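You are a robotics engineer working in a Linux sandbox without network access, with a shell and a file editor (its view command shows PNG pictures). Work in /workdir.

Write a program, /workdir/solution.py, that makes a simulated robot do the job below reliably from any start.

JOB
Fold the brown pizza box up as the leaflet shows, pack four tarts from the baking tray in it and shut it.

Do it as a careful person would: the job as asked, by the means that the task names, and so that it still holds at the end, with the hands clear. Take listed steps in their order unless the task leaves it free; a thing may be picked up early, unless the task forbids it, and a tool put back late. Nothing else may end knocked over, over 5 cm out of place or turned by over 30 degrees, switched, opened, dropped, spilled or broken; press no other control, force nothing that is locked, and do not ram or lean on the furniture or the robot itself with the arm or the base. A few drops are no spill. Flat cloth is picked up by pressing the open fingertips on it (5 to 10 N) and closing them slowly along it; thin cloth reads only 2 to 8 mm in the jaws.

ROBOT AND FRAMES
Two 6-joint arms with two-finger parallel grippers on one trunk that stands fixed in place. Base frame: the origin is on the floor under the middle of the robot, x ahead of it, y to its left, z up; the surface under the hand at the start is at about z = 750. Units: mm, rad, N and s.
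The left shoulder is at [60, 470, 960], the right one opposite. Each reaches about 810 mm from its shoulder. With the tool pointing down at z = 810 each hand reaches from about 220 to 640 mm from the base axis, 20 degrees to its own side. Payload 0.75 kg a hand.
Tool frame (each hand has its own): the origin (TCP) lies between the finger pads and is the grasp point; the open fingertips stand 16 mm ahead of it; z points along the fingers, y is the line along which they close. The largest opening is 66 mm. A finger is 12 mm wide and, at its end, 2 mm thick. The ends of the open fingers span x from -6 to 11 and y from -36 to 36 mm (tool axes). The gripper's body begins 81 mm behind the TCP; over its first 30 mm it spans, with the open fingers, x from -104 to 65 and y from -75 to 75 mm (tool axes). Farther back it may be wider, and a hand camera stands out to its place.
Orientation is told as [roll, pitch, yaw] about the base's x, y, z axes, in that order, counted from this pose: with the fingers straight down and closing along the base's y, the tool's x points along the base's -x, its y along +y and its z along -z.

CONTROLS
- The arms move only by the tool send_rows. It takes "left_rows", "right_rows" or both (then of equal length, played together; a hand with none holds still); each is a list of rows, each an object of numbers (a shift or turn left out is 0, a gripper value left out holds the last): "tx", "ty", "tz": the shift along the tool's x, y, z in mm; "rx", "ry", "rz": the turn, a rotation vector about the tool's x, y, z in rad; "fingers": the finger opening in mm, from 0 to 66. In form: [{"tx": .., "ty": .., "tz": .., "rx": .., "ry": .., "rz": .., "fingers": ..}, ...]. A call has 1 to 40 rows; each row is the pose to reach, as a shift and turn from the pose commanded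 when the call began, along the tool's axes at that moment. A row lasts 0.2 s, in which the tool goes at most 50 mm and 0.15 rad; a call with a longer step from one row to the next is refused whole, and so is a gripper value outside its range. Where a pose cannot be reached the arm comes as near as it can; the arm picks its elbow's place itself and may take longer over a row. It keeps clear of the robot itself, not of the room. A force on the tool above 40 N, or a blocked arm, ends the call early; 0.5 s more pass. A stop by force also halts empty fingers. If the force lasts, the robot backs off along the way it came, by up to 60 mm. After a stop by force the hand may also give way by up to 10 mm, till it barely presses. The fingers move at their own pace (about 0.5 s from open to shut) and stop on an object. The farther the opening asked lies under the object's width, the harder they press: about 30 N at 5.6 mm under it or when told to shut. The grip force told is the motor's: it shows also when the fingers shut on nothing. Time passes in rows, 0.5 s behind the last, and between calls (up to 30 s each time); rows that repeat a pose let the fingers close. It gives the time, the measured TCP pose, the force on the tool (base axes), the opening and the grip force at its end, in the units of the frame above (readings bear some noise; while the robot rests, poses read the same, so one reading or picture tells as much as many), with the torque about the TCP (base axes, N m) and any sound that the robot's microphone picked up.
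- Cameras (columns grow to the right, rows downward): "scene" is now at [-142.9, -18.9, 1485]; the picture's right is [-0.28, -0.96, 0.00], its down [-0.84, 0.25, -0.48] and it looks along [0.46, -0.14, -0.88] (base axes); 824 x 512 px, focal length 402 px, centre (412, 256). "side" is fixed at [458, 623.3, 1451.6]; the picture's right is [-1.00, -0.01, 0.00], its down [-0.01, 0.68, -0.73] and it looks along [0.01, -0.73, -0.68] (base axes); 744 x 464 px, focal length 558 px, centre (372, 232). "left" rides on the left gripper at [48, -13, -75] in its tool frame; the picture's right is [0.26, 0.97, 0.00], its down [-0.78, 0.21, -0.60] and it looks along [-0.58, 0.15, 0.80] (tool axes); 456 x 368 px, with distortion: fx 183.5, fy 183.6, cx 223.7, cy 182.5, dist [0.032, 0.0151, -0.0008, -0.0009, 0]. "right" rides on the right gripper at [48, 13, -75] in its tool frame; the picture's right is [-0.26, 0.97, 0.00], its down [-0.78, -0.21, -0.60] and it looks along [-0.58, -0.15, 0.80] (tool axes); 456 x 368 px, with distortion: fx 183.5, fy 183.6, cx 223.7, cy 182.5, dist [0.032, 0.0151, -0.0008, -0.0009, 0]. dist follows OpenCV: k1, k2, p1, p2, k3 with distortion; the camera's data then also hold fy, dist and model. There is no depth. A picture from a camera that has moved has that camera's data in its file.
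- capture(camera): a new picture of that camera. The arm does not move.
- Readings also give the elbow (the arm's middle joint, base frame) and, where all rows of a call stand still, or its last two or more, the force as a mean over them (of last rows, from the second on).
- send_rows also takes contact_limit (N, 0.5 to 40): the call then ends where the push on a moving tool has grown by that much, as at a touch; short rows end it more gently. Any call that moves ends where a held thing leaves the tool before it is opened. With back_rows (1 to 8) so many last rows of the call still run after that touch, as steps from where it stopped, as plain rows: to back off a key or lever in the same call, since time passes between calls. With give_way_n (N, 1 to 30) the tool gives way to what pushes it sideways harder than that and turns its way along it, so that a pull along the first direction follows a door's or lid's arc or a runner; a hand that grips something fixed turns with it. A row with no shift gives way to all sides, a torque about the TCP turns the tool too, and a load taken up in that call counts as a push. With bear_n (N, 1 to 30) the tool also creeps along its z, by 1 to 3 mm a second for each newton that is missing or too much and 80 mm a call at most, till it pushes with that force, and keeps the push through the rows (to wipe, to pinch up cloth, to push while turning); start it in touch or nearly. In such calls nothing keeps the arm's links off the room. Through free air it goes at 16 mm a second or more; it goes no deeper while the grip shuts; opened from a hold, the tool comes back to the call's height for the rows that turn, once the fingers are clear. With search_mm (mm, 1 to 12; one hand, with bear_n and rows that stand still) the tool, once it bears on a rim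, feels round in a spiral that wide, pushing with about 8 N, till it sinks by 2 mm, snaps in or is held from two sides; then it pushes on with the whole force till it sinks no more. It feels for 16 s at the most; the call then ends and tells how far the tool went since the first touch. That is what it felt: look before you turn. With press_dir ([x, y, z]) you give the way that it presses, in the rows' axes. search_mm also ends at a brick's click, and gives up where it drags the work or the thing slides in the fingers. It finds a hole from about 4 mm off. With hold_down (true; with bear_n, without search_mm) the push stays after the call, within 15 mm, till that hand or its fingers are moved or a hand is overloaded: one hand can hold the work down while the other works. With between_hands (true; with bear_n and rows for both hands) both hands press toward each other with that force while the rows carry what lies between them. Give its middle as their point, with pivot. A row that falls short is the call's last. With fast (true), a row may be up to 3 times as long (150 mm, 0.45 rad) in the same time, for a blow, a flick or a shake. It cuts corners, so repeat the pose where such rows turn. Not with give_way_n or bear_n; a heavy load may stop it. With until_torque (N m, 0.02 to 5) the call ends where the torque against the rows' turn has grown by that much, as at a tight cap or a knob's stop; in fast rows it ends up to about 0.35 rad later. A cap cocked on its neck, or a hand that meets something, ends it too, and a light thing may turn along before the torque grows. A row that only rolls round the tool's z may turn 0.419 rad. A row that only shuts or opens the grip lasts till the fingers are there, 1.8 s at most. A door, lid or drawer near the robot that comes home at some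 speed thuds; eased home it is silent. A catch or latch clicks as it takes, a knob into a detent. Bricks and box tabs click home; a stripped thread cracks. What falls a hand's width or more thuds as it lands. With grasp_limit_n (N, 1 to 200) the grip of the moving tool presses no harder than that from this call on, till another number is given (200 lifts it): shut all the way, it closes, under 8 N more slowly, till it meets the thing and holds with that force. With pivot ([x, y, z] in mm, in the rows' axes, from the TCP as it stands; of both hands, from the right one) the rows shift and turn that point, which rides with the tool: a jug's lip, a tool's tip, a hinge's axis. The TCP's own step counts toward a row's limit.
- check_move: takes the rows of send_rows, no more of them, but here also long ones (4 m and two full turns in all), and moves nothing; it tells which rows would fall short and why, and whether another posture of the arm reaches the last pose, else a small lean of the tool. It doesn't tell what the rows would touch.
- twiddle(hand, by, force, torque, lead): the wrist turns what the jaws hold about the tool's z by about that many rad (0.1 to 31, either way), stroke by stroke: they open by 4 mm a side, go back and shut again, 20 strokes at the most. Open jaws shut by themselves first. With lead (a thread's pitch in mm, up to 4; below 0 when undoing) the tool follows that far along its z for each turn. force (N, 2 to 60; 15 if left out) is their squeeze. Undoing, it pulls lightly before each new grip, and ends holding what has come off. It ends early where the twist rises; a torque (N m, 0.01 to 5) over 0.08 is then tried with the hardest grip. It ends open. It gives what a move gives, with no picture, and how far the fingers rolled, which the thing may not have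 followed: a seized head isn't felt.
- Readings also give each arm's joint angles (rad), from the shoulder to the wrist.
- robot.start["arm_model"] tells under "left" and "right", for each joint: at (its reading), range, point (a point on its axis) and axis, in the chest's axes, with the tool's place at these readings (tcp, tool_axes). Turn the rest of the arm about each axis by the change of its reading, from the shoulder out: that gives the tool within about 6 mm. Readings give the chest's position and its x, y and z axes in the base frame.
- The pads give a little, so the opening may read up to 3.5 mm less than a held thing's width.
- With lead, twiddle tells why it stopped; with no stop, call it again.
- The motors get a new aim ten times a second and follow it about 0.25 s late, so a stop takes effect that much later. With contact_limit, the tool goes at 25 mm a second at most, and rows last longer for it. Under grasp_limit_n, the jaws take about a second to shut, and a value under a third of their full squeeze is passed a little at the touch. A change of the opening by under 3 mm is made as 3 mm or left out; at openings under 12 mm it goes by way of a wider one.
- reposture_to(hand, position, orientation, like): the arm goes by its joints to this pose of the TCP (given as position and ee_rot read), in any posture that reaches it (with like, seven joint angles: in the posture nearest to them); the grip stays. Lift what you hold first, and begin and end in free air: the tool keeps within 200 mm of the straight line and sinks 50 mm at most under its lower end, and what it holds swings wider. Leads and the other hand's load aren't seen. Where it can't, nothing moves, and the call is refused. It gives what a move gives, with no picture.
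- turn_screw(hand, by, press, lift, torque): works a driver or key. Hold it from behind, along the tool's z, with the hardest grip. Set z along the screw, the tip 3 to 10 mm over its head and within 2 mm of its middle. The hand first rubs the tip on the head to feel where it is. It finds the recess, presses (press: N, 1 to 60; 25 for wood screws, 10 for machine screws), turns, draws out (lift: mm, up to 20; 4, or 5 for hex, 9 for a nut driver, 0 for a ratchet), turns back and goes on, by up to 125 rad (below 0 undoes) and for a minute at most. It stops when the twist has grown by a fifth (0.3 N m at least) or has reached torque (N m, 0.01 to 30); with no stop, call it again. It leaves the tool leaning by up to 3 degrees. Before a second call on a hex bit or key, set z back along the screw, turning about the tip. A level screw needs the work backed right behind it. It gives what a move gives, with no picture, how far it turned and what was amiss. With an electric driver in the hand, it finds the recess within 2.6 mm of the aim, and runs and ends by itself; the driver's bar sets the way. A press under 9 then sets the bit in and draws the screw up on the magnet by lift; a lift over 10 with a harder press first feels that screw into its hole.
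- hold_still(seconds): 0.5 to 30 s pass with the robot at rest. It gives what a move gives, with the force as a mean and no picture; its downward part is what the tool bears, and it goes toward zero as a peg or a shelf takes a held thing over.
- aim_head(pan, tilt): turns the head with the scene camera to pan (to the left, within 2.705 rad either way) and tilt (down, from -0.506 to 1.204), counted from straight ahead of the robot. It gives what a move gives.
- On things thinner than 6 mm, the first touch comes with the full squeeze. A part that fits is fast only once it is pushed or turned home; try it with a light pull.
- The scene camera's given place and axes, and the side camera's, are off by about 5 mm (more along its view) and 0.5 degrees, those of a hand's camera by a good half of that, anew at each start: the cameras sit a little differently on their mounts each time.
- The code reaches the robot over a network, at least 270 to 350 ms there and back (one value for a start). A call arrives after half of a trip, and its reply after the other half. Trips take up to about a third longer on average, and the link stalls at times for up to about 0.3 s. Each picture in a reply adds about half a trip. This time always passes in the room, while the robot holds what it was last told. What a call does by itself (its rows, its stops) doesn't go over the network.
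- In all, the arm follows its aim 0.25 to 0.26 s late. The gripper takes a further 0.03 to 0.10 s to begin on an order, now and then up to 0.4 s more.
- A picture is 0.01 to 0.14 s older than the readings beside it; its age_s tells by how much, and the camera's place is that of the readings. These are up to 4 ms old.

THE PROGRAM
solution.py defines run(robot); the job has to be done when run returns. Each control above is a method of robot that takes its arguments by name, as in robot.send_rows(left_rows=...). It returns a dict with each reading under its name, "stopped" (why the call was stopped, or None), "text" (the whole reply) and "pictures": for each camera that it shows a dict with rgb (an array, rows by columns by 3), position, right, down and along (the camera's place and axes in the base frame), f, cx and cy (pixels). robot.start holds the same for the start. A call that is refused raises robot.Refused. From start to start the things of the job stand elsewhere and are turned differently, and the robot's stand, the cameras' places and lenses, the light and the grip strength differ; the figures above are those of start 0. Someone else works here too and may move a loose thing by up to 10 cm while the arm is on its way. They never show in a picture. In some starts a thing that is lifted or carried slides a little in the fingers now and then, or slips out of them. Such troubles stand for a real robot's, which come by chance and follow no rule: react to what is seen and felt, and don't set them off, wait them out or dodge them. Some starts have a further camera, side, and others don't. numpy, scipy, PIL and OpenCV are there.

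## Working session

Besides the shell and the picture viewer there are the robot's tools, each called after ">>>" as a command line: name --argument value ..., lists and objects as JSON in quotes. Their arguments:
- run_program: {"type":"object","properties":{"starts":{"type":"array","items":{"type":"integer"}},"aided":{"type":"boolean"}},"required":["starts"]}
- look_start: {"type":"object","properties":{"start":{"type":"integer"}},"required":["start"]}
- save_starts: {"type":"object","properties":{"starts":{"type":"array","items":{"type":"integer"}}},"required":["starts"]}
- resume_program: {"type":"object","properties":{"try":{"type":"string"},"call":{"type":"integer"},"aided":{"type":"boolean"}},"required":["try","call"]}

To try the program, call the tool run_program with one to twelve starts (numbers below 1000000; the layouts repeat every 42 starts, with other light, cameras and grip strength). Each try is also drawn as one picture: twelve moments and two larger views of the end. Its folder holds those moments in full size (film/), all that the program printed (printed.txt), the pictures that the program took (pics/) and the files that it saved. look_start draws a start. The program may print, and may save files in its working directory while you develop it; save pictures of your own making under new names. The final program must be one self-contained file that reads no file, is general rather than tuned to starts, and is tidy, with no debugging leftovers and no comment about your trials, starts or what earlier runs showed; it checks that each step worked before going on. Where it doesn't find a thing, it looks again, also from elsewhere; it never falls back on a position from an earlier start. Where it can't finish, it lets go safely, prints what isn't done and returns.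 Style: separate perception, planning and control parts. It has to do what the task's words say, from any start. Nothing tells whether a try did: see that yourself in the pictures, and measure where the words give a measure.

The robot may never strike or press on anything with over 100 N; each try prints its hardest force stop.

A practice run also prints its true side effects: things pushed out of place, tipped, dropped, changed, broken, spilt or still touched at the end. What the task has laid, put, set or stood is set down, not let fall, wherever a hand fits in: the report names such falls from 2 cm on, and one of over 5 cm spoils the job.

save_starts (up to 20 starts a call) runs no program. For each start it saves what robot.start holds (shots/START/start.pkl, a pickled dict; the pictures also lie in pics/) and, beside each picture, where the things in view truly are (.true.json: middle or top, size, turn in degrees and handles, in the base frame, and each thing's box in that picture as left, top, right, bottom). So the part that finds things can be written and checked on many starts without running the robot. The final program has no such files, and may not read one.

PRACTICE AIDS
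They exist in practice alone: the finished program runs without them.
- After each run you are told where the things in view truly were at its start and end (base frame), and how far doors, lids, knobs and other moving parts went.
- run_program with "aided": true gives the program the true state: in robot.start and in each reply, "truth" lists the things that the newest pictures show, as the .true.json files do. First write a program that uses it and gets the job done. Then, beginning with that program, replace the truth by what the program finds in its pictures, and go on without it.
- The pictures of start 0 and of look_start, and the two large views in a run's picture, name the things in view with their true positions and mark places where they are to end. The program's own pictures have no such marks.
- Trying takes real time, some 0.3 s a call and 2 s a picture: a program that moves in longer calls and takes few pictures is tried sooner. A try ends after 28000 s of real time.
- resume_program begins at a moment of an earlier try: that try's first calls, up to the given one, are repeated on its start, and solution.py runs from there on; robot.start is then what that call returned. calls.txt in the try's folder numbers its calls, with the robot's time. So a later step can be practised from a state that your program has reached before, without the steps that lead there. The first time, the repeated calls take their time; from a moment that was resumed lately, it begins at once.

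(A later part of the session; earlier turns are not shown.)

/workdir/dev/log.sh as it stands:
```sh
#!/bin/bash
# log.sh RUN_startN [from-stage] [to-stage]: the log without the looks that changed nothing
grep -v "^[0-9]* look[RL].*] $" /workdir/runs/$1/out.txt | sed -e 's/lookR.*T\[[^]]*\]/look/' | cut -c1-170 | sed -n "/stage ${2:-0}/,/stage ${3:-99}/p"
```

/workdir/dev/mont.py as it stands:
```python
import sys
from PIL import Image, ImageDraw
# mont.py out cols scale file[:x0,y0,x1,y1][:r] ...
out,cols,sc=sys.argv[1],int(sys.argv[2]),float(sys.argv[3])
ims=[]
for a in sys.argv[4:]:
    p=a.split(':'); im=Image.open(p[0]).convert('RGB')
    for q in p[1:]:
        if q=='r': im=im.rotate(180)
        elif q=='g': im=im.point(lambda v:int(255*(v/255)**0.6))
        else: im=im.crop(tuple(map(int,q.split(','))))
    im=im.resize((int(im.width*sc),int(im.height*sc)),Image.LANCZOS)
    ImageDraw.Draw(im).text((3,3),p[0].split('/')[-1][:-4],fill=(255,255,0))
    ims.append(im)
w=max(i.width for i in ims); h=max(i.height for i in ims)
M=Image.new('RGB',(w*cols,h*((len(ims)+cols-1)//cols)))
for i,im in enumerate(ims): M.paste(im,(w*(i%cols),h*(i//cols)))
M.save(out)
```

```bash
cd /workdir && dev/log.sh 075_start1 8 | head -60; diff /tmp/src_073/f_job.py src/f_job.py | sed -n '/shut_lid/,$p' | head -5; sed -n '/^def shut_lid/,/^# ====/p' /tmp/src_073/f_job.py; sed -n '/^def horn/,/^$/p' /tmp/src_073/d_plan.py
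```

```text
== stage 8 shutting the box call 609 t1421
620 upright tip [-20 -87 55] err [0 -1 4] F [-4 -8 11] w31 g2
621 peek [360 -198 -1] back=90 lid=33 nw=88 top=86
623 lowered tip [-9 -86 50] err [11 -21 -0] F [-1 -18 4] w63 g0
624 peek [378 -182 -5] back=91 fbe=107 lid=30 nbe=107 top=86
626 searched -inf [345 -321 -10] T[366 -140 -5]
626 TROUBLE the box is not where it was expected look:1397 < look:2101 < shut_lid:1904 < shut:2026 < shut_box:2028
627 peek [366 -140 -5] back=71 lid=44
635 scan 0.55 [353 -153 -2] T[366 -140 -5]
637 searched -inf [371 -209 -4] T[366 -140 -5]
637 TROUBLE the box is not where it was expected look:1397 < look:2101 < hover:1407 < overview:1415 < start_afresh:1438
638 peek [366 -140 -5] back=50 lid=42
643 scan 0.55 [353 -153 -4] T[366 -140 -5]
645 searched -inf [367 -209 -4] T[366 -140 -5]
645 TROUBLE the box is not where it was expected look:1397 < look:2101 < hover:1407 < overview:1415 < start_afresh:1438
646 peek [366 -140 -5] back=50 lid=42
651 scan 0.55 [353 -153 -4] T[366 -140 -5]
653 searched -inf [367 -205 -4] T[366 -140 -5]
653 TROUBLE the box is not where it was expected look:1397 < look:2101 < hover:1407 < overview:1415 < start_afresh:1438
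654 peek [366 -140 -5] back=50 lid=42
659 scan 0.55 [353 -153 -4] T[366 -140 -5]
661 searched -inf [367 -209 -4] T[366 -140 -5]
661 TROUBLE the box is not where it was expected look:1397 < look:2101 < hover:1407 < overview:1415 < start_afresh:1438
662 peek [366 -140 -5] back=50 lid=42
667 scan 0.55 [353 -153 -4] T[366 -140 -5]
669 searched -inf [367 -205 -4] T[366 -140 -5]
669 TROUBLE the box is not where it was expected look:1397 < look:2101 < hover:1407 < overview:1415 < start_afresh:1438
670 peek [366 -140 -5] back=50 lid=42
FAILED shutting the box
real 1119 s
def shut_lid(bench):
    """The right hand levers the lid down while the left one stops the box and then guides the flap in."""
    left, right = bench.left, bench.right
    shape = bench.shape
    bench.hover(left, horn(150, 90).tip, 10, 0.0)
    left.work([horn(125, 60), horn(110, 38), horn(104, 32), horn(104, 32)])
    left.true_up()
    left.work([horn(y, 32) for y in (99, 95, 93, 93)])
    bench.shape = shape
    bench.overview(6)
    flipped = bench.flip_for(lambda flip: [step.tip for step in lowering(flip, bench.folds)])
    steps = lowering(flipped, bench.folds)
    bench.move(right, right.box @ shift(0, -55, 60) @ steps[0].tip)
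    right.work([Step(shift(0, -5 - 0.8 * rise, rise) @ steps[0].tip, steps[0].fingers) for rise in (40, 20, 0, 0)])
    right.true_up()
    sprung = [{'back': 46, 'lid': 40}, {'back': 60, 'lid': 55}, {'back': 80, 'lid': 70}]
    bench.expect(sprung)
    right.work(steps[:15], contact_limit=22)  #D
    bench.tell('upright'); bench.peek('back lid flap fw nw top', 'left')  #D
    steps = steps[15:]  #D
    right.work(steps, contact_limit=22)
    right.work(lid_press(flipped, 68, 3))
    bench.tell('lowered'); bench.peek('back lid flap fw nw top', 'left')  #D
    left.work([horn(102, 32), horn(120, 38), horn(145, 60), horn(150, 90), horn(150, 90)])
    bench.expect([HALF_SHUT])
    bench.look(left, 5)
    bench.expect(sprung + [SHUT])
    height = apply(panel_frames(bench.folds)['flap'], (0, -350, 0))[2] - 6
    left.work([horn(y, height) for y in (135, 120, 112, 112)])
    left.true_up()
    left.work(guiding(height))
    bench.tell('guided', arm=left); bench.peek('back lid flap fw nw top', 'left')  #D
    right.work(lid_press(flipped, 76, 4) + lid_press(flipped, 80, 6) + lid_press(flipped, 82, 9) * 2)
    bench.tell('tucked'); bench.peek('back lid flap fw nw top', 'left')  #D
    left.work([horn(y, z) for y, z in ((78, 57), (84, 59), (95, 62), (120, 75), (150, 90))])
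    right.work(lid_press(flipped, 86, 5) + lid_press(flipped, 90, 6) + lid_press(flipped, 90, 9) * 2)
    bench.tell('home')  #D
    end = on_lid(flipped, 90, 90, 18, 0).tip
    right.work([Step(shift(0, y, z) @ end) for y, z in ((0, 3), (-3, 10), (-12, 30), (-30, 70), (-40, 120))])
    right.wait(5)
    bench.look(left, 5)


# ==========================================================================
def horn(y, z, push=0.0):
    """The left hand's shut fingers as a slope that guides the flap in behind the front wall."""
    return Step(shift(SHUTTING_X, y + 2, z) @ turn(x=-38) @ DOWN, 0.0, np.array([0, -push, 0]))
```

```bash
cd /workdir && for s in 2 4 8 14 17; do echo "--- $s"; dev/log.sh 075_start$s 8 | head -8; done; echo; for s in 1 2 17; do echo "--- 073 $s"; dev/log.sh 073_start$s 8 2>/dev/null| head -14; done; ls runs 2>/dev/null | tail; ls -d *075* */*075* 2>/dev/null
```

```text
--- 2
== stage 8 shutting the box call 623 t1423
634 upright tip [-19 -86 54] err [1 0 4] F [-3 -9 12] w29 g2
635 peek [362 -200 -3] back=90 lid=34 nw=88 top=85
637 lowered tip [-10 -85 49] err [10 -20 -2] F [-1 -18 4] w64 g0
638 peek [379 -184 -6] back=91 fbe=108 lid=30 nbe=108 top=85
640 searched -inf [342 -326 -14] T[367 -145 -6]
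640 TROUBLE the box is not where it was expected look:1397 < look:2101 < shut_lid:1904 < shut:2026 < shut_box:2028
641 peek [367 -144 -6] back=72 lid=44
--- 4
== stage 8 shutting the box call 736 t1656
747 upright tip [-20 -86 54] err [0 -0 5] F [-3 -6 15] w30 g4
748 peek [373 -205 -1] back=90 lid=34 nbe=90 nw=88 top=81
750 lowered tip [-9 -85 51] err [11 -20 0] F [-1 -15 5] w65 g0
751 peek [391 -190 -6] back=91 lid=32 nbe=93 top=80
753 searched -inf [363 -344 -7] T[380 -155 -5]
753 TROUBLE the box is not where it was expected look:1397 < look:2101 < shut_lid:1904 < shut:2026 < shut_box:2028
754 peek [380 -155 -5] back=72 lid=47 nbe=88
--- 8
== stage 8 shutting the box call 656 t1494
658 lookL 216/45 s0 [364 -199 0] z0 T[376 -197 1] top=80(88)
663 look top=80(88)
667 upright tip [-20 -86 54] err [0 0 4] F [-1 -7 11] w31 g2
668 peek [378 -197 1] back=90 lid=34 nw=88 top=88
670 lowered tip [-8 -87 52] err [12 -21 1] F [-1 -15 4] w63 g0
671 peek [394 -183 -2] back=91 fbe=95 lid=32 nbe=95 top=87
673 searched -inf [373 -146 -3] T[379 -149 -1]
--- 14
== stage 8 shutting the box call 676 t1579
687 upright tip [-22 -88 54] err [-2 -1 4] F [-5 -9 13] w30 g3
688 peek [359 -205 -3] back=90 fbe=90 lid=34 nw=88 top=79
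690 lowered tip [-11 -85 49] err [9 -20 -2] F [-3 -19 4] w64 g0
691 peek [379 -189 -8] back=91 fbe=107 lid=30 nbe=107 top=79
693 searched -inf [340 -352 -6] T[367 -167 -7]
693 TROUBLE the box is not where it was expected look:1397 < look:2101 < shut_lid:1904 < shut:2026 < shut_box:2028
694 peek [367 -167 -7] back=83 fbe=89 lid=45
--- 17
== stage 8 shutting the box call 670 t1560
672 lookL 181/59 s2 [363 -198 0] z-0 T[361 -200 0] flap=55(?) nw=84(77)
677 look flap=54(57)
681 upright tip [-19 -86 55] err [1 1 3] F [-2 -8 8] w31 g1
682 peek [362 -201 0] back=90 lid=34 nw=77 top=84
684 lowered tip [-8 -86 51] err [12 -21 1] F [-1 -19 7] w64 g0
685 peek [380 -186 -4] back=91 fbe=108 lid=30 nbe=108 top=84
687 searched -inf [347 -321 -22] T[367 -152 -4]

--- 073 1
--- 073 2
--- 073 17
074_start4
074_start8
075_start1
075_start14
075_start15
075_start17
075_start2
075_start3
075_start4
075_start8
runs/075_start1
runs/075_start14
runs/075_start15
runs/075_start17
runs/075_start2
runs/075_start3
runs/075_start4
runs/075_start8
```

```bash
cd /workdir && cat src/e_arm.py; cat dev/pk.py
```

```text
# ==========================================================================
# Control: one arm
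# ==========================================================================

class Failure(Exception):
    """A step that could not be done."""


class Cramped(Failure):
    """The arm cannot follow its rows from the posture that it is in."""


class Arm:
    """Moves the fingertips to true poses, with the joints' lag and give allowed for."""
    STIFFNESS = np.array([80.0, 270, 230, 55, 80, 10])
    ROW_SHIFT, ROW_TURN = 42.0, 7.5

    def __init__(self, robot, name):
        self.robot, self.name, self.reply = robot, name, robot.start
        self.chain = Chain(robot.start['arm_model'][name], np.array(robot.start['chest position']))
        stated = inv(self.read_pose()) @ View(robot.start['pictures'][name]).frame
        self.stated_mount = stated
        self.calibration = Calibration(self.chain, stated)
        self.way = np.zeros(6)
        self.aim = self.joints()
        self.trim = np.zeros(6)
        self.sent, self.in_step, self.other = None, False, None
        self.box, self.clicked = None, False
        self.taken_at = None

    def reading(self, key):
        return self.reply[f'{self.name}_{key}']

    def read_pose(self):
        rotation = Rotation.from_euler('xyz', self.reading('ee_rot')).as_matrix()
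        return pose(rotation @ DOWN[:3, :3], self.reading('position'))

    def joints(self):
        return self.chain.solve(self.read_pose(), np.array(self.reading('joint angles'))[Chain.USED])[0]

    def tip(self, joints=None):
        return self.calibration.tool(self.joints() if joints is None else joints) @ TIP

    def camera(self):
        return self.calibration.tool(self.joints()) @ self.calibration.mount

    def bearing(self, point):
        return math.degrees(math.atan2(*(point - self.chain.shoulder)[1::-1]))

    def distance(self, point):
        return np.linalg.norm((point - self.chain.shoulder)[:2])

    def picture(self):
        view = View(self.robot.capture(camera=self.name)['pictures'][self.name])
        if self.calibration.mount is self.stated_mount and self.reading('width') > OPEN - 1:
            mount = find_mount(view, self.stated_mount)
            self.calibration.mount = self.stated_mount if mount is None else mount
        view.mask_fingers(self.calibration.mount, self.reading('width'))
        return view

    def solve(self, tip, near):
        return self.calibration.joints(tip @ inv(TIP), near)

    def posture(self, tip):
        """The elbow-up joints for a tip frame, with the wrist's roll nearest to its middle; None if out of reach."""
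        bearing = math.radians(self.bearing(tip[:3, 3]))
        roll = (bearing - math.radians(heading(tip @ DOWN)) + math.pi) % (2 * math.pi) - math.pi
        side = np.sign(self.chain.axes[0, 2])
        joints, miss = self.solve(tip, np.array([side * bearing, 0.5, 1.5, 0, 1.2, side * roll]))
        low, high = self.chain.limits.T
        return joints if miss < 0.5 and joints[2] > 0.4 and (joints > low + 0.05).all() and (
            joints < high - 0.05).all() else None

    def room(self, tips):
        """The least distance, in rad, from a joint's end or from the straight wrist along these tip frames."""
        joints, least = self.posture(tips[0]), np.inf
        if joints is None:
            return -np.inf
        for tip in tips:
            joints, miss = self.solve(tip, joints)
            low, high = self.chain.limits.T
            least = min(least, *(joints - low), *(high - joints), joints[2] - 0.3, joints[4] - 0.15, 1 - miss)
        return least

    def lag(self, joints, give):
        """How far the command must lead the joints for their weight and for their friction, which grows with the load."""
        tool = self.chain.frame(joints)
        lever = self.distance(tool[:3, 3] - 150 * tool[:3, 2])
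        sag = np.array([0, 0.041 * lever, 5.5, 0.5, 1, 0])
        friction = np.array([3, 3.5, 2.5, 4.5, 4, 5]) + np.array([0, 0.48, 0.5, 0, 0, 0]) * np.abs(sag - 1000 * give)
        return (self.way * friction - sag) / 1000

    def tip_jacobian(self, joints, lever=0.0):
        tool, jacobian = self.chain.forward(joints)
        return jacobian[:3] + np.cross(jacobian[3:].T, tool[:3, :3] @ (TIP[:3, 3] + (0, lever, 0))).T

    def give(self, joints, force, lever=0.0):
        """How far the joints give when the fingertips push with this force."""
        return self.tip_jacobian(joints, lever).T @ force / 1000 / self.STIFFNESS

    def command(self, joints, step):
        """The pose to send so that the joints come to these angles and the tips press as asked."""
        self.way = np.clip(self.way + (joints - self.aim) / 0.002, -1, 1)
        self.aim = joints
        give = self.give(joints, step.push, step.lever)
        return self.chain.frame(joints + self.trim + self.lag(joints, give) + give)

    def settle(self):
        """In free air, gives the arm an absolute command, from which rows can be counted."""
        self.command_absolutely(self.command(self.joints(), Step(None)))

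    def unwind(self, tip):
        """In free air, goes to a tip frame by the joints, out of whatever posture the arm is in."""
        joints = self.posture(tip)
        self.command_absolutely(self.command(joints, Step(None)), like=np.insert(joints, 2, 0).tolist())

    def command_absolutely(self, target, **options):
        """Beside the other hand this may be refused; then rows lead there from the command that the pose suggests."""
        angles = Rotation.from_matrix((target @ DOWN)[:3, :3]).as_euler('xyz')
        try:
            self.reply = self.robot.reposture_to(hand=self.name, position=target[:3, 3].tolist(),
                                                 orientation=angles.tolist(), **options)
            self.in_step = not self.reply['stopped']
            self.sent = target if self.in_step else self.read_pose()
        except self.robot.Refused:
            joints = self.joints()
            give = self.give(joints, -np.array(self.reading('force')))
            self.sent, self.in_step = self.chain.frame(joints + self.lag(joints, give) + give), False
            print('   REFUSED', self.name, f0((target - self.sent)[:3, 3]))  #D
            self.send([(target, None)], {})

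    def true_up(self):
        """In free air, adds to the next commands what the joints fell short by."""
        short = np.clip(self.aim - self.joints(), -0.015, 0.015)
        self.way = np.clip(self.way + short / 0.002 * (self.way * short > 0), -1, 1)
        self.trim = self.trim + short

    def hold_to(self, step, slack=2.0):
        """Repeats a step, each time with what the joints fell short by, till the tips are there."""
        for _ in range(4):
            if np.linalg.norm((self.tip() - self.box @ step.tip)[:3, 3]) < slack:
                break
            self.true_up()
            self.work([step] * 2)

    def correct_push(self, force, slack):
        """In contact, adds to the next commands what the push lacks of this force; False if that is within slack."""
        lacking = force + np.array(self.reading('force'))
        if np.linalg.norm(lacking) < slack:
            return False
        self.trim = self.trim + self.give(self.aim, 0.8 * lacking)
        return True

    def load(self):
        """The upward force on the fingertips, and where it acts along the tool's y."""
        axes, force = self.tip()[:3, :3], np.array(self.reading('force'))
        torque = np.array(self.reading('ft_torque')) * 1000 - np.cross(axes @ TIP[:3, 3], force)
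        return force[2], -torque @ axes[:, 0] / max(force[2], 3)

    def follow(self, steps, **options):
        """Runs the steps; where the grip merely lost what it pinched, it goes on with the rest."""
        rows = []
        for step in steps:
            joints, miss = self.solve(step.tip, self.aim)
            if miss > 2:
                raise Failure(f'a pose is out of the {self.name} arm\'s reach')
            target = self.command(joints, step)
            rows += [(target, step.fingers)]
        while rows:
            rows = self.send(rows, options)

    def work(self, steps, **options):
        """Runs steps that are given in the frame of the box, as this arm's camera last saw it."""
        self.follow([step._replace(tip=self.box @ step.tip, push=self.box[:3, :3] @ step.push) for step in steps],
                    **options)

    def send(self, rows, options):
        """Sends the first rows in one call and returns those that are still to do."""
        spread, last = [], self.sent
        for target, fingers in rows:
            change = untwist(inv(last) @ target)
            count = math.ceil(max(np.linalg.norm(change[:3]) / 48, np.linalg.norm(change[3:]) / 8.4, 1e-6))
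            spread += [(blend(last, target, (i + 1) / count), fingers) for i in range(count)]
            last = target
        now = spread[:40]
        message = []
        for target, fingers in now:
            change = untwist(inv(self.sent) @ target)
            row = dict(zip(('tx', 'ty', 'tz', 'rx', 'ry', 'rz'), [*change[:3], *np.radians(change[3:])]))
            message.append({**row, **({} if fingers is None else {'fingers': np.clip(fingers, 0, OPEN)})})
        message = [{key: float(value) for key, value in row.items()} for row in message]
        if 'bear_n' in options:
            way = unit(self.tip_jacobian(self.aim) @ self.give(self.aim, downward(1.0)))
            options = {**options, 'press_dir': (way @ self.sent[:3, :3]).tolist(), 'bear_n': -options['bear_n'] * way[2]}
            self.in_step = False
        self.reply = self.robot.send_rows(**{self.name + '_rows': message}, **options)
        self.clicked = self.clicked or 'click' in self.reply['text']
        reason = self.reply['stopped'] or ('out of reach' in self.reply['text'] and 'short of its goal')
        if not reason:
            self.sent = now[-1][0]
            return spread[40:]
        print('   STOP', self.robot.n, reason[:70], self.reading('force'))  #D
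        self.heed_stop()
        lost = 'left the tool' in reason
        if not lost or self.taken_at is not None:
            self.aim, self.taken_at = self.joints(), None if lost else self.taken_at
            raise (Failure if self.reply['stopped'] else Cramped)(f'the {self.name} arm was {reason}')
        done = int(reason.split('row')[1].split()[0])
        if 'bear_n' not in options:
            self.command_absolutely(now[done - 1][0])
        return spread[min(done, len(spread) - 1):]

    def heed_stop(self):
        """A stop leaves both arms commanded to where they are; the other one is sent back to its command."""
        self.sent, self.in_step = self.read_pose(), False
        if self.other.sent is not None:
            self.other.reply = self.reply
            self.other.command_absolutely(self.other.sent)

    def route(self, tip, fingers=None):
        """Steps along the straight line to a tip frame, turning the way that the wrist allows."""
        goal = self.posture(tip)
        if goal is None:
            raise Failure(f'a pose is out of the {self.name} arm\'s reach')
        begin, start = self.aim, self.tip(self.aim)
        turns = [self.tip(begin + share * (goal - begin)) for share in np.linspace(0, 1, 9)]
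        angle = sum(np.linalg.norm(untwist(inv(a) @ b)[3:]) for a, b in zip(turns, turns[1:]))
        count = math.ceil(max(np.linalg.norm(tip[:3, 3] - start[:3, 3]) / self.ROW_SHIFT, angle / self.ROW_TURN, 1))
        steps = []
        for share in np.arange(1, count + 1) / count:
            frame = self.tip(begin + share * (goal - begin))
            frame[:3, 3] = start[:3, 3] + share * (tip[:3, 3] - start[:3, 3])
            steps.append(Step(frame, fingers))
        return steps + steps[-1:]

    def travel(self, tip, fingers=None):
        self.trim = np.zeros(6)
        for _ in range(3):
            if not self.in_step:
                self.settle()
            self.follow(self.route(tip, fingers))
            off = untwist(inv(tip) @ self.tip())
            if np.linalg.norm(off[:3]) < 20 and np.linalg.norm(off[3:]) < 5:
                return
            print('   ASTRAY', self.name, f0(off))  #D
            self.in_step = False
        raise Failure(f'the {self.name} arm does not get to its place')

    def grip(self, widths, **options):
        rows = [(self.sent, width) for width in widths]
        while rows:
            rows = self.send(rows, options)

    def wait(self, seconds):
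        self.reply = self.robot.hold_still(seconds=seconds)
        if self.reply['stopped']:
            print('   STOP wait', self.reply['stopped'][:70])  #D
            self.heed_stop()
"""pk.py RUN n1 n2 ...: montage of the pictures taken at those calls."""
import sys, glob, os, re, subprocess
d = glob.glob(f'/workdir/runs/{sys.argv[1]}*')[0]
calls = [l.split() for l in open(d + '/calls.txt') if l[:1].isdigit()]
caps = [int(c[0]) for c in calls if c[-1] == 'capture']
pics = sorted((p for p in glob.glob(d + '/pics/*.png') if not os.path.basename(p).startswith('000')), key=lambda p: int(os.path.basename(p).split('_')[0]))
m = dict(zip(caps[::-1], pics[::-1]))
files = [m[int(a)] + ':g' for a in sys.argv[2:]]
subprocess.run(['python3', '/workdir/dev/mont.py', '/workdir/v/m.png', '3' if len(files) != 4 else '2', '0.7'] + files)
```

```bash
cd /workdir && ls runs | tr '\n' ' '; echo; diff /tmp/src_073/d_plan.py src/d_plan.py; diff /tmp/src_074/d_plan.py src/d_plan.py | head -80; for s in 4 8; do dev/log.sh 074_start$s 8 | head -12; done
```

```text
002_start0 003_start2 004_start2 005_start2 006_start2 007_start2 008_start2 009_start2 010_start2 011_start0 011_start7 012_start0 012_start2 013_start0 013_start2 013_start5 014_start5 015_start0 015_start2 015_start5 016_start0 016_start2 016_start5 017_start2 018_start2 019_start0 019_start5 020_start0 020_start5 021_start0 022_start0 023_start0 024_start0 025_start0 026_start0 027_start0 028_start0 029_start0 030_start0 031_start0 032_start0 033_start0 034_start0 035_start0 036_start0 037_start0 038_start0 039_start0 040_start0 041_start0 042_start0 043_start0 044_start0 045_start0 046_start0 047_start0 048_start0 049_start0 050_start0 051_start0 052_start0 053_start0 054_start1 054_start10 054_start13 054_start18 054_start4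 055_start0 055_start1 055_start10 055_start14 055_start18 055_start6 056_start0 056_start1 056_start10 056_start14 056_start18 056_start6 057_start0 057_start1 057_start6 058_start0 058_start1 058_start14 058_start6 059_start1 059_start6 060_start1 060_start6 061_start0 061_start1 061_start6 062_start6 063_start1 063_start6 064_start0 064_start10 064_start14 064_start6 065_start0 065_start1 065_start10 065_start6 066_start6 067_start0 068_start0 069_start0 070_start6 071_start1 071_start10 071_start14 071_start17 071_start3 071_start8 072_start1 072_start10 072_start11 072_start12 072_start13 072_start2 072_start4 072_start5 072_start7 072_start9 073_start1 073_start10 073_start15 073_start16 073_start18 073_start19 073_start4 073_start5 073_start6 074_start0 074_start1 074_start14 074_start15 074_start17 074_start19 074_start2 074_start3 074_start4 074_start8 075_start1 075_start14 075_start15 075_start17 075_start2 075_start3 075_start4 075_start8 
109c109
< EAR_PUSH = 2.0
---
> EAR_PUSHES = (2.0, 4.0, 3.0)
195c195,196
<         path = list(np.linspace(last, on_arc(115), 7)[1:]) + [on_arc(at) for at in np.linspace(115, goal, 6)[1:]]
---
>         path = list(np.linspace(last, on_arc(115), int((46 - end) / 2.5) + 5)[1:])
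>         path += [on_arc(at) for at in np.linspace(115, goal, 9)[1:]]
310a312
> FRONT_VIEW = shift(-25, 150, 105) @ turn(y=-12) @ turn(x=-18) @ turn(z=-90) @ DOWN
334,336c336,339
< def horn(y, z, push=0.0):
<     """The left hand's shut fingers as a slope that guides the flap in behind the front wall."""
<     return Step(shift(SHUTTING_X, y + 2, z) @ turn(x=-38) @ DOWN, 0.0, np.array([0, -push, 0]))
---
> def fence(y, z, push=0.0):
>     """The narrow side of the left hand's shut fingers as a nearly upright fence that begins at this place."""
>     tip = shift(SHUTTING_X, y, z) @ turn(y=-18) @ turn(x=-24) @ shift(y=5) @ turn(z=-90) @ DOWN
>     return Step(tip, 0.0, np.array([0, -push, 0]))
339,343c342,347
< def guiding(height):
<     """Steps that push the flap's edge, which hangs at this height, in over the front wall."""
<     way = [(104, height, 0), (96, height - 2, 1), (90, height - 5, 2), (90, height - 5, 2), (83, height - 8, 3),
<            (77, height - 11, 3), (77, height - 11, 3), (75, 64, 3), (75, 59, 3), (75, 55, 3), (75, 55, 3)]
<     return [horn(*place) for place in way]
---
> def guiding(folds):
>     """Steps that lead before the hanging flap's edge, and those that push it in over the front wall."""
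>     z = apply(panel_frames(folds)['flap'], (0, -350, 0))[2] - 8
>     way = [(104, z, 0), (97, z - 3, 1), (91, z - 7, 2), (91, z - 7, 2), (84, z - 11, 2.5), (79, z - 14, 3),
>            (76, z - 16, 3), (76, z - 16, 3), (76, 63, 3), (76, 58, 3), (76, 58, 3)]
>     return [fence(y, z) for y in (135, 120, 114, 114)], [fence(*place) for place in way]
364a369,374
> 
> 
> def clear_yaw(box, tart, yaw):
>     """The hand's yaw for a tart: close to the box, its fingers must shut along the wall."""
>     x, y, _ = np.abs(apply(inv(box), tart))
>     return yaw if max(x, y) > 145 else heading(box) + math.copysign(90, yaw) * (y > x)
92,93c92,93
< # from the crease a fingertip may press, the angle that it should rest at, the angle to bend it to and the push for that.
< Flap = namedtuple('Flap', 'hinges crease length inset rest goal press')
---
> # from the crease a fingertip may press, the angle that it should rest at and the angle to bend it to.
> Flap = namedtuple('Flap', 'hinges crease length inset rest goal')
95,98c95,98
<     'near side': Flap({'near side': 1}, crease_frame('near side'), WALL, 54, 83, 156, 16),
<     'far side': Flap({'far side': 1}, crease_frame('far side'), WALL, 54, 83, 156, 21),
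<     'inner wall': Flap({'top': 0.08, 'inner': 0.92}, shift(0, 145.5), 46.0, 42, 84, 172, 17),
<     'front wall': Flap({'front': 1}, crease_frame('front'), 54.5, 54, 25, 76, PRESS),
---
>     'near side': Flap({'near side': 1}, crease_frame('near side'), WALL, 54, 83, 156),
>     'far side': Flap({'far side': 1}, crease_frame('far side'), WALL, 54, 83, 156),
>     'inner wall': Flap({'top': 0.08, 'inner': 0.92}, shift(0, 145.5), 46.0, 42, 84, 172),
>     'front wall': Flap({'front': 1}, crease_frame('front'), 54.5, 54, 25, 76),
109c109
< EAR_PUSH = 2.0
---
> EAR_PUSHES = (2.0, 4.0, 3.0)
128c128
<         self.drag, self.press = drag if angle < 40 else 0.0, flap.press
---
>         self.drag = drag if angle < 40 else 0.0
187d186
<             self.press = PRESS
196c195,196
<         path = list(np.linspace(last, on_arc(115), 7)[1:]) + [on_arc(at) for at in np.linspace(115, goal, 6)[1:]]
---
>         path = list(np.linspace(last, on_arc(115), int((46 - end) / 2.5) + 5)[1:])
>         path += [on_arc(at) for at in np.linspace(115, goal, 9)[1:]]
198c198
<         return steps + [self.step(*place, self.press) for place in path]
---
>         return steps + [self.step(*place) for place in path]
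311a312
> FRONT_VIEW = shift(-25, 150, 105) @ turn(y=-12) @ turn(x=-18) @ turn(z=-90) @ DOWN
335,337c336,339
< def nudge(y, z, inward=0.0, down=0.0):
<     """The left hand's shut fingertips at this place before or over the front wall."""
<     return Step(shift(SHUTTING_X, y + 2, z) @ turn(x=-44) @ DOWN, 0.0, np.array([0, -inward, -down]))
---
> def fence(y, z, push=0.0):
>     """The narrow side of the left hand's shut fingers as a nearly upright fence that begins at this place."""
>     tip = shift(SHUTTING_X, y, z) @ turn(y=-18) @ turn(x=-24) @ shift(y=5) @ turn(z=-90) @ DOWN
>     return Step(tip, 0.0, np.array([0, -push, 0]))
341,347c343,347
<     """Steps that lead over the hanging flap, and those that push it by its face in behind the front wall."""
<     _, y, z = apply(panel_frames(folds)['flap'], (0, -337, 0))
<     over = [(135, z + 20), (y + 12, z + 25), (y + 2, z + 16), (y + 2, z + 16)]
<     push = [(y, z + 6), (y, z), (y, z - 4, 0.5, 1), (y - 5, z - 7, 1, 1), (y - 9, z - 11, 2, 1.5), (76, z - 16, 3, 1.5),
<             (75, z - 19, 4, 1.5), (74, 72, 4, 1.5), (74, 72, 4, 1.5), (74, 66, 4, 1.5), (74, 61, 4, 1.5),
<             (75, 56, 4, 1), (75, 55, 4, 0)]
<     return [[nudge(*place) for place in way] for way in (over, push)]
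---
>     """Steps that lead before the hanging flap's edge, and those that push it in over the front wall."""
>     z = apply(panel_frames(folds)['flap'], (0, -350, 0))[2] - 8
>     way = [(104, z, 0), (97, z - 3, 1), (91, z - 7, 2), (91, z - 7, 2), (84, z - 11, 2.5), (79, z - 14, 3),
>            (76, z - 16, 3), (76, z - 16, 3), (76, 63, 3), (76, 58, 3), (76, 58, 3)]
>     return [fence(y, z) for y in (135, 120, 114, 114)], [fence(*place) for place in way]
368a369,374
> 
> 
> def clear_yaw(box, tart, yaw):
>     """The hand's yaw for a tart: close to the box, its fingers must shut along the wall."""
>     x, y, _ = np.abs(apply(inv(box), tart))
>     return yaw if max(x, y) > 145 else heading(box) + math.copysign(90, yaw) * (y > x)
== stage 8 shutting the box call 625 t1430
632 look flap=54(55)
636 upright tip [-21 -84 53] err [-1 3 3] F [1 -1 2] w30 g0
637 peek [368 -216 -3] back=85 lid=53 nbe=89 nw=88 top=80
639 lowered tip [-23 -64 51] err [-3 1 -0] F [-0 -0 -1] w66 g0
640 peek [368 -216 -3] back=90 flap=55 lid=67 nbe=90 top=80
642 lookL 77/4 s1 [361 -222 -4] z0 T[368 -216 -3] back=89(90) lid=68(67) nbe=82(90)
644 bent tip [-19 77 87] err [1 0 1] F [-3 7 3] w0 g9
645 peek [369 -218 -3] back=85 flap=87 lid=76 nbe=89 nw=88 top=80
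646 guided tip [-19 75 59] err [1 -2 4] F [1 1 2] w0 g9
647 peek [368 -219 -3] back=86 flap=97 lid=76 nbe=89 top=80
648 tucked tip [-21 -66 50] err [-1 -1 6] F [-7 -9 24] w66 g1
== stage 8 shutting the box call 609 t1382
611 lookL 121/0 s0 [356 -199 -0] z-0 T[363 -199 0] top=81(88)
616 look top=81(88)
620 upright tip [-22 -83 52] err [-2 4 1] F [1 -2 3] w30 g0
621 peek [363 -199 0] back=89 lid=53 nw=87 top=88
623 lowered tip [-23 -64 50] err [-3 1 -1] F [0 -0 -1] w66 g0
624 peek [363 -198 0] back=90 flap=55 lid=70 top=88
626 lookL 139/13 s1 [357 -200 0] z0 T[363 -198 0] top=81(88) back=88(90) lid=71(70)
628 bent tip [-18 78 82] err [2 1 0] F [-3 8 3] w0 g6
629 peek [365 -200 0] back=86 flap=75 lid=81 nw=88 top=88
630 guided tip [-13 72 79] err [7 -5 24] F [-4 14 18] w0 g5
631 peek [369 -206 -1] back=86 flap=73 lid=82 top=88
```

```bash
cd /workdir && python3 dev/pk.py 075_start1 621 624 626 && cat dev/log.sh && grep -n "stage 8" -A14 runs/075_start1/printed.txt | cut -c1-260
```

```text
Traceback (most recent call last):
  File "/workdir/dev/pk.py", line 8, in <module>
    files = [m[int(a)] + ':g' for a in sys.argv[2:]]
             ~^^^^^^^^
KeyError: 621
```

```bash
cd /workdir && dev/log.sh 075_start15 1 1 | cut -c1-170 | sed -n '20,90p'
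```

```text
70 peek [464 -250 -18] ns=117
75 look ns=70(67)
87 swept 156 in [-33 2] /40 out [-15 16] w23 g4 F [-1 -1 21]
88 peek [466 -277 -16] nbe=-7 nfe=-8 ns=138
   STOP 90 stopped in row 1 (right hand): the held thing left the tool; the comma [-1.5, -1.1, 6.1]
95 look ns=82(82)
109 nip -2.7 d5 in [-10 2] /12 out [49 -1] w59 g8 F [2 -0 21]
111 regrip in [-12 2] /11 out [46 6] w58 g13 F [1 8 18]
112 peek [418 -293 0] fs=9 front=0 inner=0 ns=82 top=0
113 lifted in [-12 3] /11 out [26 21] w42 g0 F [1 7 14]
114 peek [415 -293 0] fs=3 front=0 inner=0 ns=82 top=0
128 nip -2.1 d8 in [-12 2] /12 out [48 -1] w60 g8 F [1 -1 22]
130 regrip in [-18 2] /12 out [41 6] w59 g14 F [1 9 20]
131 peek [409 -292 0] fs=10 front=0 inner=0 ns=82 top=0
132 lifted in [-15 3] /12 out [29 24] w49 g6 F [-2 10 20]
133 peek [402 -292 0] fs=32 front=1 inner=0 ns=82 top=0
136 look fs=9(12)
141 nip d8 in [-11 2] /12 out [47 1] w58 g11 F [1 -1 17]
   STOP 142 stopped in row 12 (right hand): the force on the tool passed its limit [0.5, 0.4, 1.8]
143 TROUBLE the right arm was stopped in row 12 (right hand): the force on the tool passed its limit at 40 N (the readings are from after the stop); the commanded pinch:1
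144 peek [384 -293 1] fs=24
152 scan 0.84 [375 -288 1] T[381 -293 1]
154 look fs=19(24)
   STOP 166 stopped in row 12 (right hand): the force on the tool passed its limit [1.5, 1.4, -0.5]
167 TROUBLE the right arm was stopped in row 12 (right hand): the force on the tool passed its limit at 40 N (the readings are from after the stop); the commanded pinch:1
168 peek [426 -297 0] 
176 scan 0.82 [422 -293 -1] T[428 -297 0]
   STOP 184 stopped in row 12 (right hand): the force on the tool passed its limit [0.2, 0.0, 0.9]
185 TROUBLE the right arm was stopped in row 12 (right hand): the force on the tool passed its limit at 40 N (the readings are from after the stop); the commanded pinch:1
186 peek [431 -297 0] ns=95
194 scan 0.81 [433 -295 -2] T[439 -298 -1]
   STOP 201 stopped in row 12 (right hand): the force on the tool passed its limit [1.0, -0.3, -0.4]
202 TROUBLE the right arm was stopped in row 12 (right hand): the force on the tool passed its limit at 40 N (the readings are from after the stop); the commanded pinch:1
203 peek [447 -298 -2] 
211 scan 0.80 [448 -295 -3] T[450 -298 -2]
218 swept 156 in [-46 2] /52 out [-18 17] w31 g4 F [-1 3 23]
219 peek [448 -298 -2] nbe=-16 nfe=-16 ns=142
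224 look ns=90(85) nbe=0(-8)
226 look nfe=0(-8) nbe=0(-8)
230 searched -0.27 [420 -294 2] T[423 -291 0]
230 look nbe=0(-8)
235 nip d5 in [-14 2] /15 out [44 1] w58 g10 F [-0 0 16]
   STOP 236 stopped in row 12 (right hand): the held thing left the tool; the comm [-2.1, -0.8, 2.5]
238 swept 82 in [-16 4] /14 out [14 33] w41 g4 F [-0 4 13]
239 peek [407 -293 0] fs=66 nbe=-8 nfe=-8
243 searched -0.32 [409 -295 0] T[408 -294 0]
243 look nbe=0(-8) fs=34(34)
245 look nfe=0(-8) nbe=0(-8)
249 searched -0.26 [416 -292 -0] T[419 -294 -1]
249 look nbe=0(-8)
251 look nfe=0(-8)
255 nip d5 in [-18 2] /20 out [38 1] w55 g7 F [2 -6 17]
256 swept 156 in [-17 4] /18 out [-10 9] w8 g0 F [-0 2 5]
257 peek [409 -296 0] fs=118 nbe=-8 nfe=-8
262 searched -0.30 [423 -302 -3] T[401 -297 0]
262 look nbe=0(-8) fs=69(67)
264 look nfe=0(-8) nbe=0(-8)
268 look nbe=0(-8)
270 look nfe=0(-8)
274 swept 156 in [-40 5] /41 out [-21 18] w23 g5 F [1 4 10]
275 peek [416 -293 0] fs=139 nbe=-8 nfe=-8
   STOP 277 stopped in row 1 (right hand): the held thing left the tool; the comma [1.0, -0.7, 4.6]
282 look nbe=0(-8) fs=84(82)
== stage 2 folding the ears call 282 t658
285 twisted tip [73 -62 34] err [-1 0 -0] F [-4 -1 2] w2 g17
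286 peek [416 -284 -8] fbe=141 nbe=-8
290 look nbe=0(-8) fbe=87(82)
292 look nbe=0(-8) fbe=81(82)
295 twisted tip [-71 -63 33] err [2 -1 -1] F [2 2 -1] w2 g17
296 peek [401 -270 4] nbe=139 nfe=-8
300 look nbe=86(80)
```

```bash
cd /workdir && dev/log.sh 075_start14 1 1 | cut -c1-170 | grep -B6 -A2 "TROUBLE" | head -20; echo; dev/log.sh 075_start17 1 1 | cut -c1-170 | grep -B6 -A2 "TROUBLE" | head -12; echo;  dev/log.sh 075_start4 1 1 | cut -c1-200 | grep -B5 -A3 "TROUBLE" | head -24
```

```text
65 look ns=21(20)
72 nip d2 in [-8 2] /15 out [47 2] w55 g7 F [1 -0 19]
73 swept 79 in [-8 4] /12 out [22 35] w43 g10 F [1 7 25]
74 peek [434 -339 27] ns=63
78 look ns=32(31)
   STOP 84 stopped in row 2 (right hand): the force on the tool passed its limit  [-1.8, -0.8, 8.2]
85 TROUBLE the right arm was stopped in row 2 (right hand): the force on the tool passed its limit at 40 N (the readings are from after the stop); the commanded  grip:126
86 peek [431 -340 27] 
94 scan 0.84 [418 -332 29] T[432 -340 27]
--
== stage 8 shutting the box call 676 t1579
687 upright tip [-22 -88 54] err [-2 -1 4] F [-5 -9 13] w30 g3
688 peek [359 -205 -3] back=90 fbe=90 lid=34 nw=88 top=79
690 lowered tip [-11 -85 49] err [9 -20 -2] F [-3 -19 4] w64 g0
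691 peek [379 -189 -8] back=91 fbe=107 lid=30 nbe=107 top=79
693 searched -inf [340 -352 -6] T[367 -167 -7]
693 TROUBLE the box is not where it was expected look:1397 < look:2101 < shut_lid:1904 < shut:2026 < shut_box:2028
694 peek [367 -167 -7] back=83 fbe=89 lid=45
702 scan 0.49 [356 -156 -3] T[370 -167 -6]
704 searched -0.79 [360 -256 -10] T[370 -167 -6]

27 nip -2.4 d5 in [-10 2] /12 out [47 -1] w57 g8 F [1 0 24]
29 regrip in [-10 2] /9 out [47 6] w57 g14 F [-1 6 24]
30 peek [423 -255 8] fs=0 front=0 inner=0 ns=8 top=0
31 lifted in [-9 3] /9 out [40 27] w55 g13 F [-1 9 28]
32 peek [424 -255 8] fs=0 front=0 inner=0 ns=35 top=0
   STOP 33 stopped in row 3 (right hand): the force on the tool passed its limit  [-0.2, -0.3, 5.4]
34 TROUBLE the right arm was stopped in row 3 (right hand): the force on the tool passed its limit at 40 N (the readings are from after the stop); the commanded  prise:15
35 peek [427 -254 8] ns=13
43 scan 0.84 [430 -260 7] T[427 -254 8]
--
607 look nw=85(77)
608 packed [-29 -25] [28 33] [31 -29] [0.37, 0.28, 0.24, 0.22] T [-32 -26 13] [30 -29 13] [27 33 13] [112 305 14]

24 peek [426 -236 -22] fs=-0 front=0 inner=0 ns=9 top=0
25 lifted in [-8 2] /11 out [32 22] w45 g0 F [-0 4 19]
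26 peek [427 -237 -22] fs=-0 front=0 inner=0 ns=8 top=0
   TEXT 28 right hand out of reach, approached as far as the arm can: row 6 (row 6: joint 6 at its end (1 is at the shoulder); short by 6.0 mm and 0.157 rad)
   STOP 28 short of its goal [3.3, 1.8, -1.4]
29 TROUBLE the right arm was short of its goal travel:1253 < move:1321 < hover:1406 < overview:1415 < crease:1584 < fold_sides:1950
30 peek [430 -236 -22] ns=8
37 scan 0.82 [434 -230 -21] T[430 -236 -22]
39 look ns=7(8)
--
50 peek [431 -236 -22] fs=0 front=0 inner=0 ns=17 top=0
51 lifted in [-8 2] /13 out [36 25] w50 g12 F [-6 8 24]
52 peek [433 -238 -22] fs=0 front=1 inner=-0 ns=41 top=0
   TEXT 54 right hand out of reach, approached as far as the arm can: row 6 (row 6: joint 6 at its end (1 is at the shoulder); short by 6.0 mm and 0.157 rad)
   STOP 54 short of its goal [3.1, 2.5, -1.4]
55 TROUBLE the right arm was short of its goal travel:1253 < move:1321 < hover:1406 < overview:1415 < crease:1584 < fold_sides:1950
56 peek [442 -240 -23] ns=18
63 scan 0.81 [446 -235 -22] T[442 -240 -23]
65 look ns=15(18)
--
747 upright tip [-20 -86 54] err [0 -0 5] F [-3 -6 15] w30 g4
748 peek [373 -205 -1] back=90 lid=34 nbe=90 nw=88 top=81
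750 lowered tip [-9 -85 51] err [11 -20 0] F [-1 -15 5] w65 g0
751 peek [391 -190 -6] back=91 lid=32 nbe=93 top=80
```

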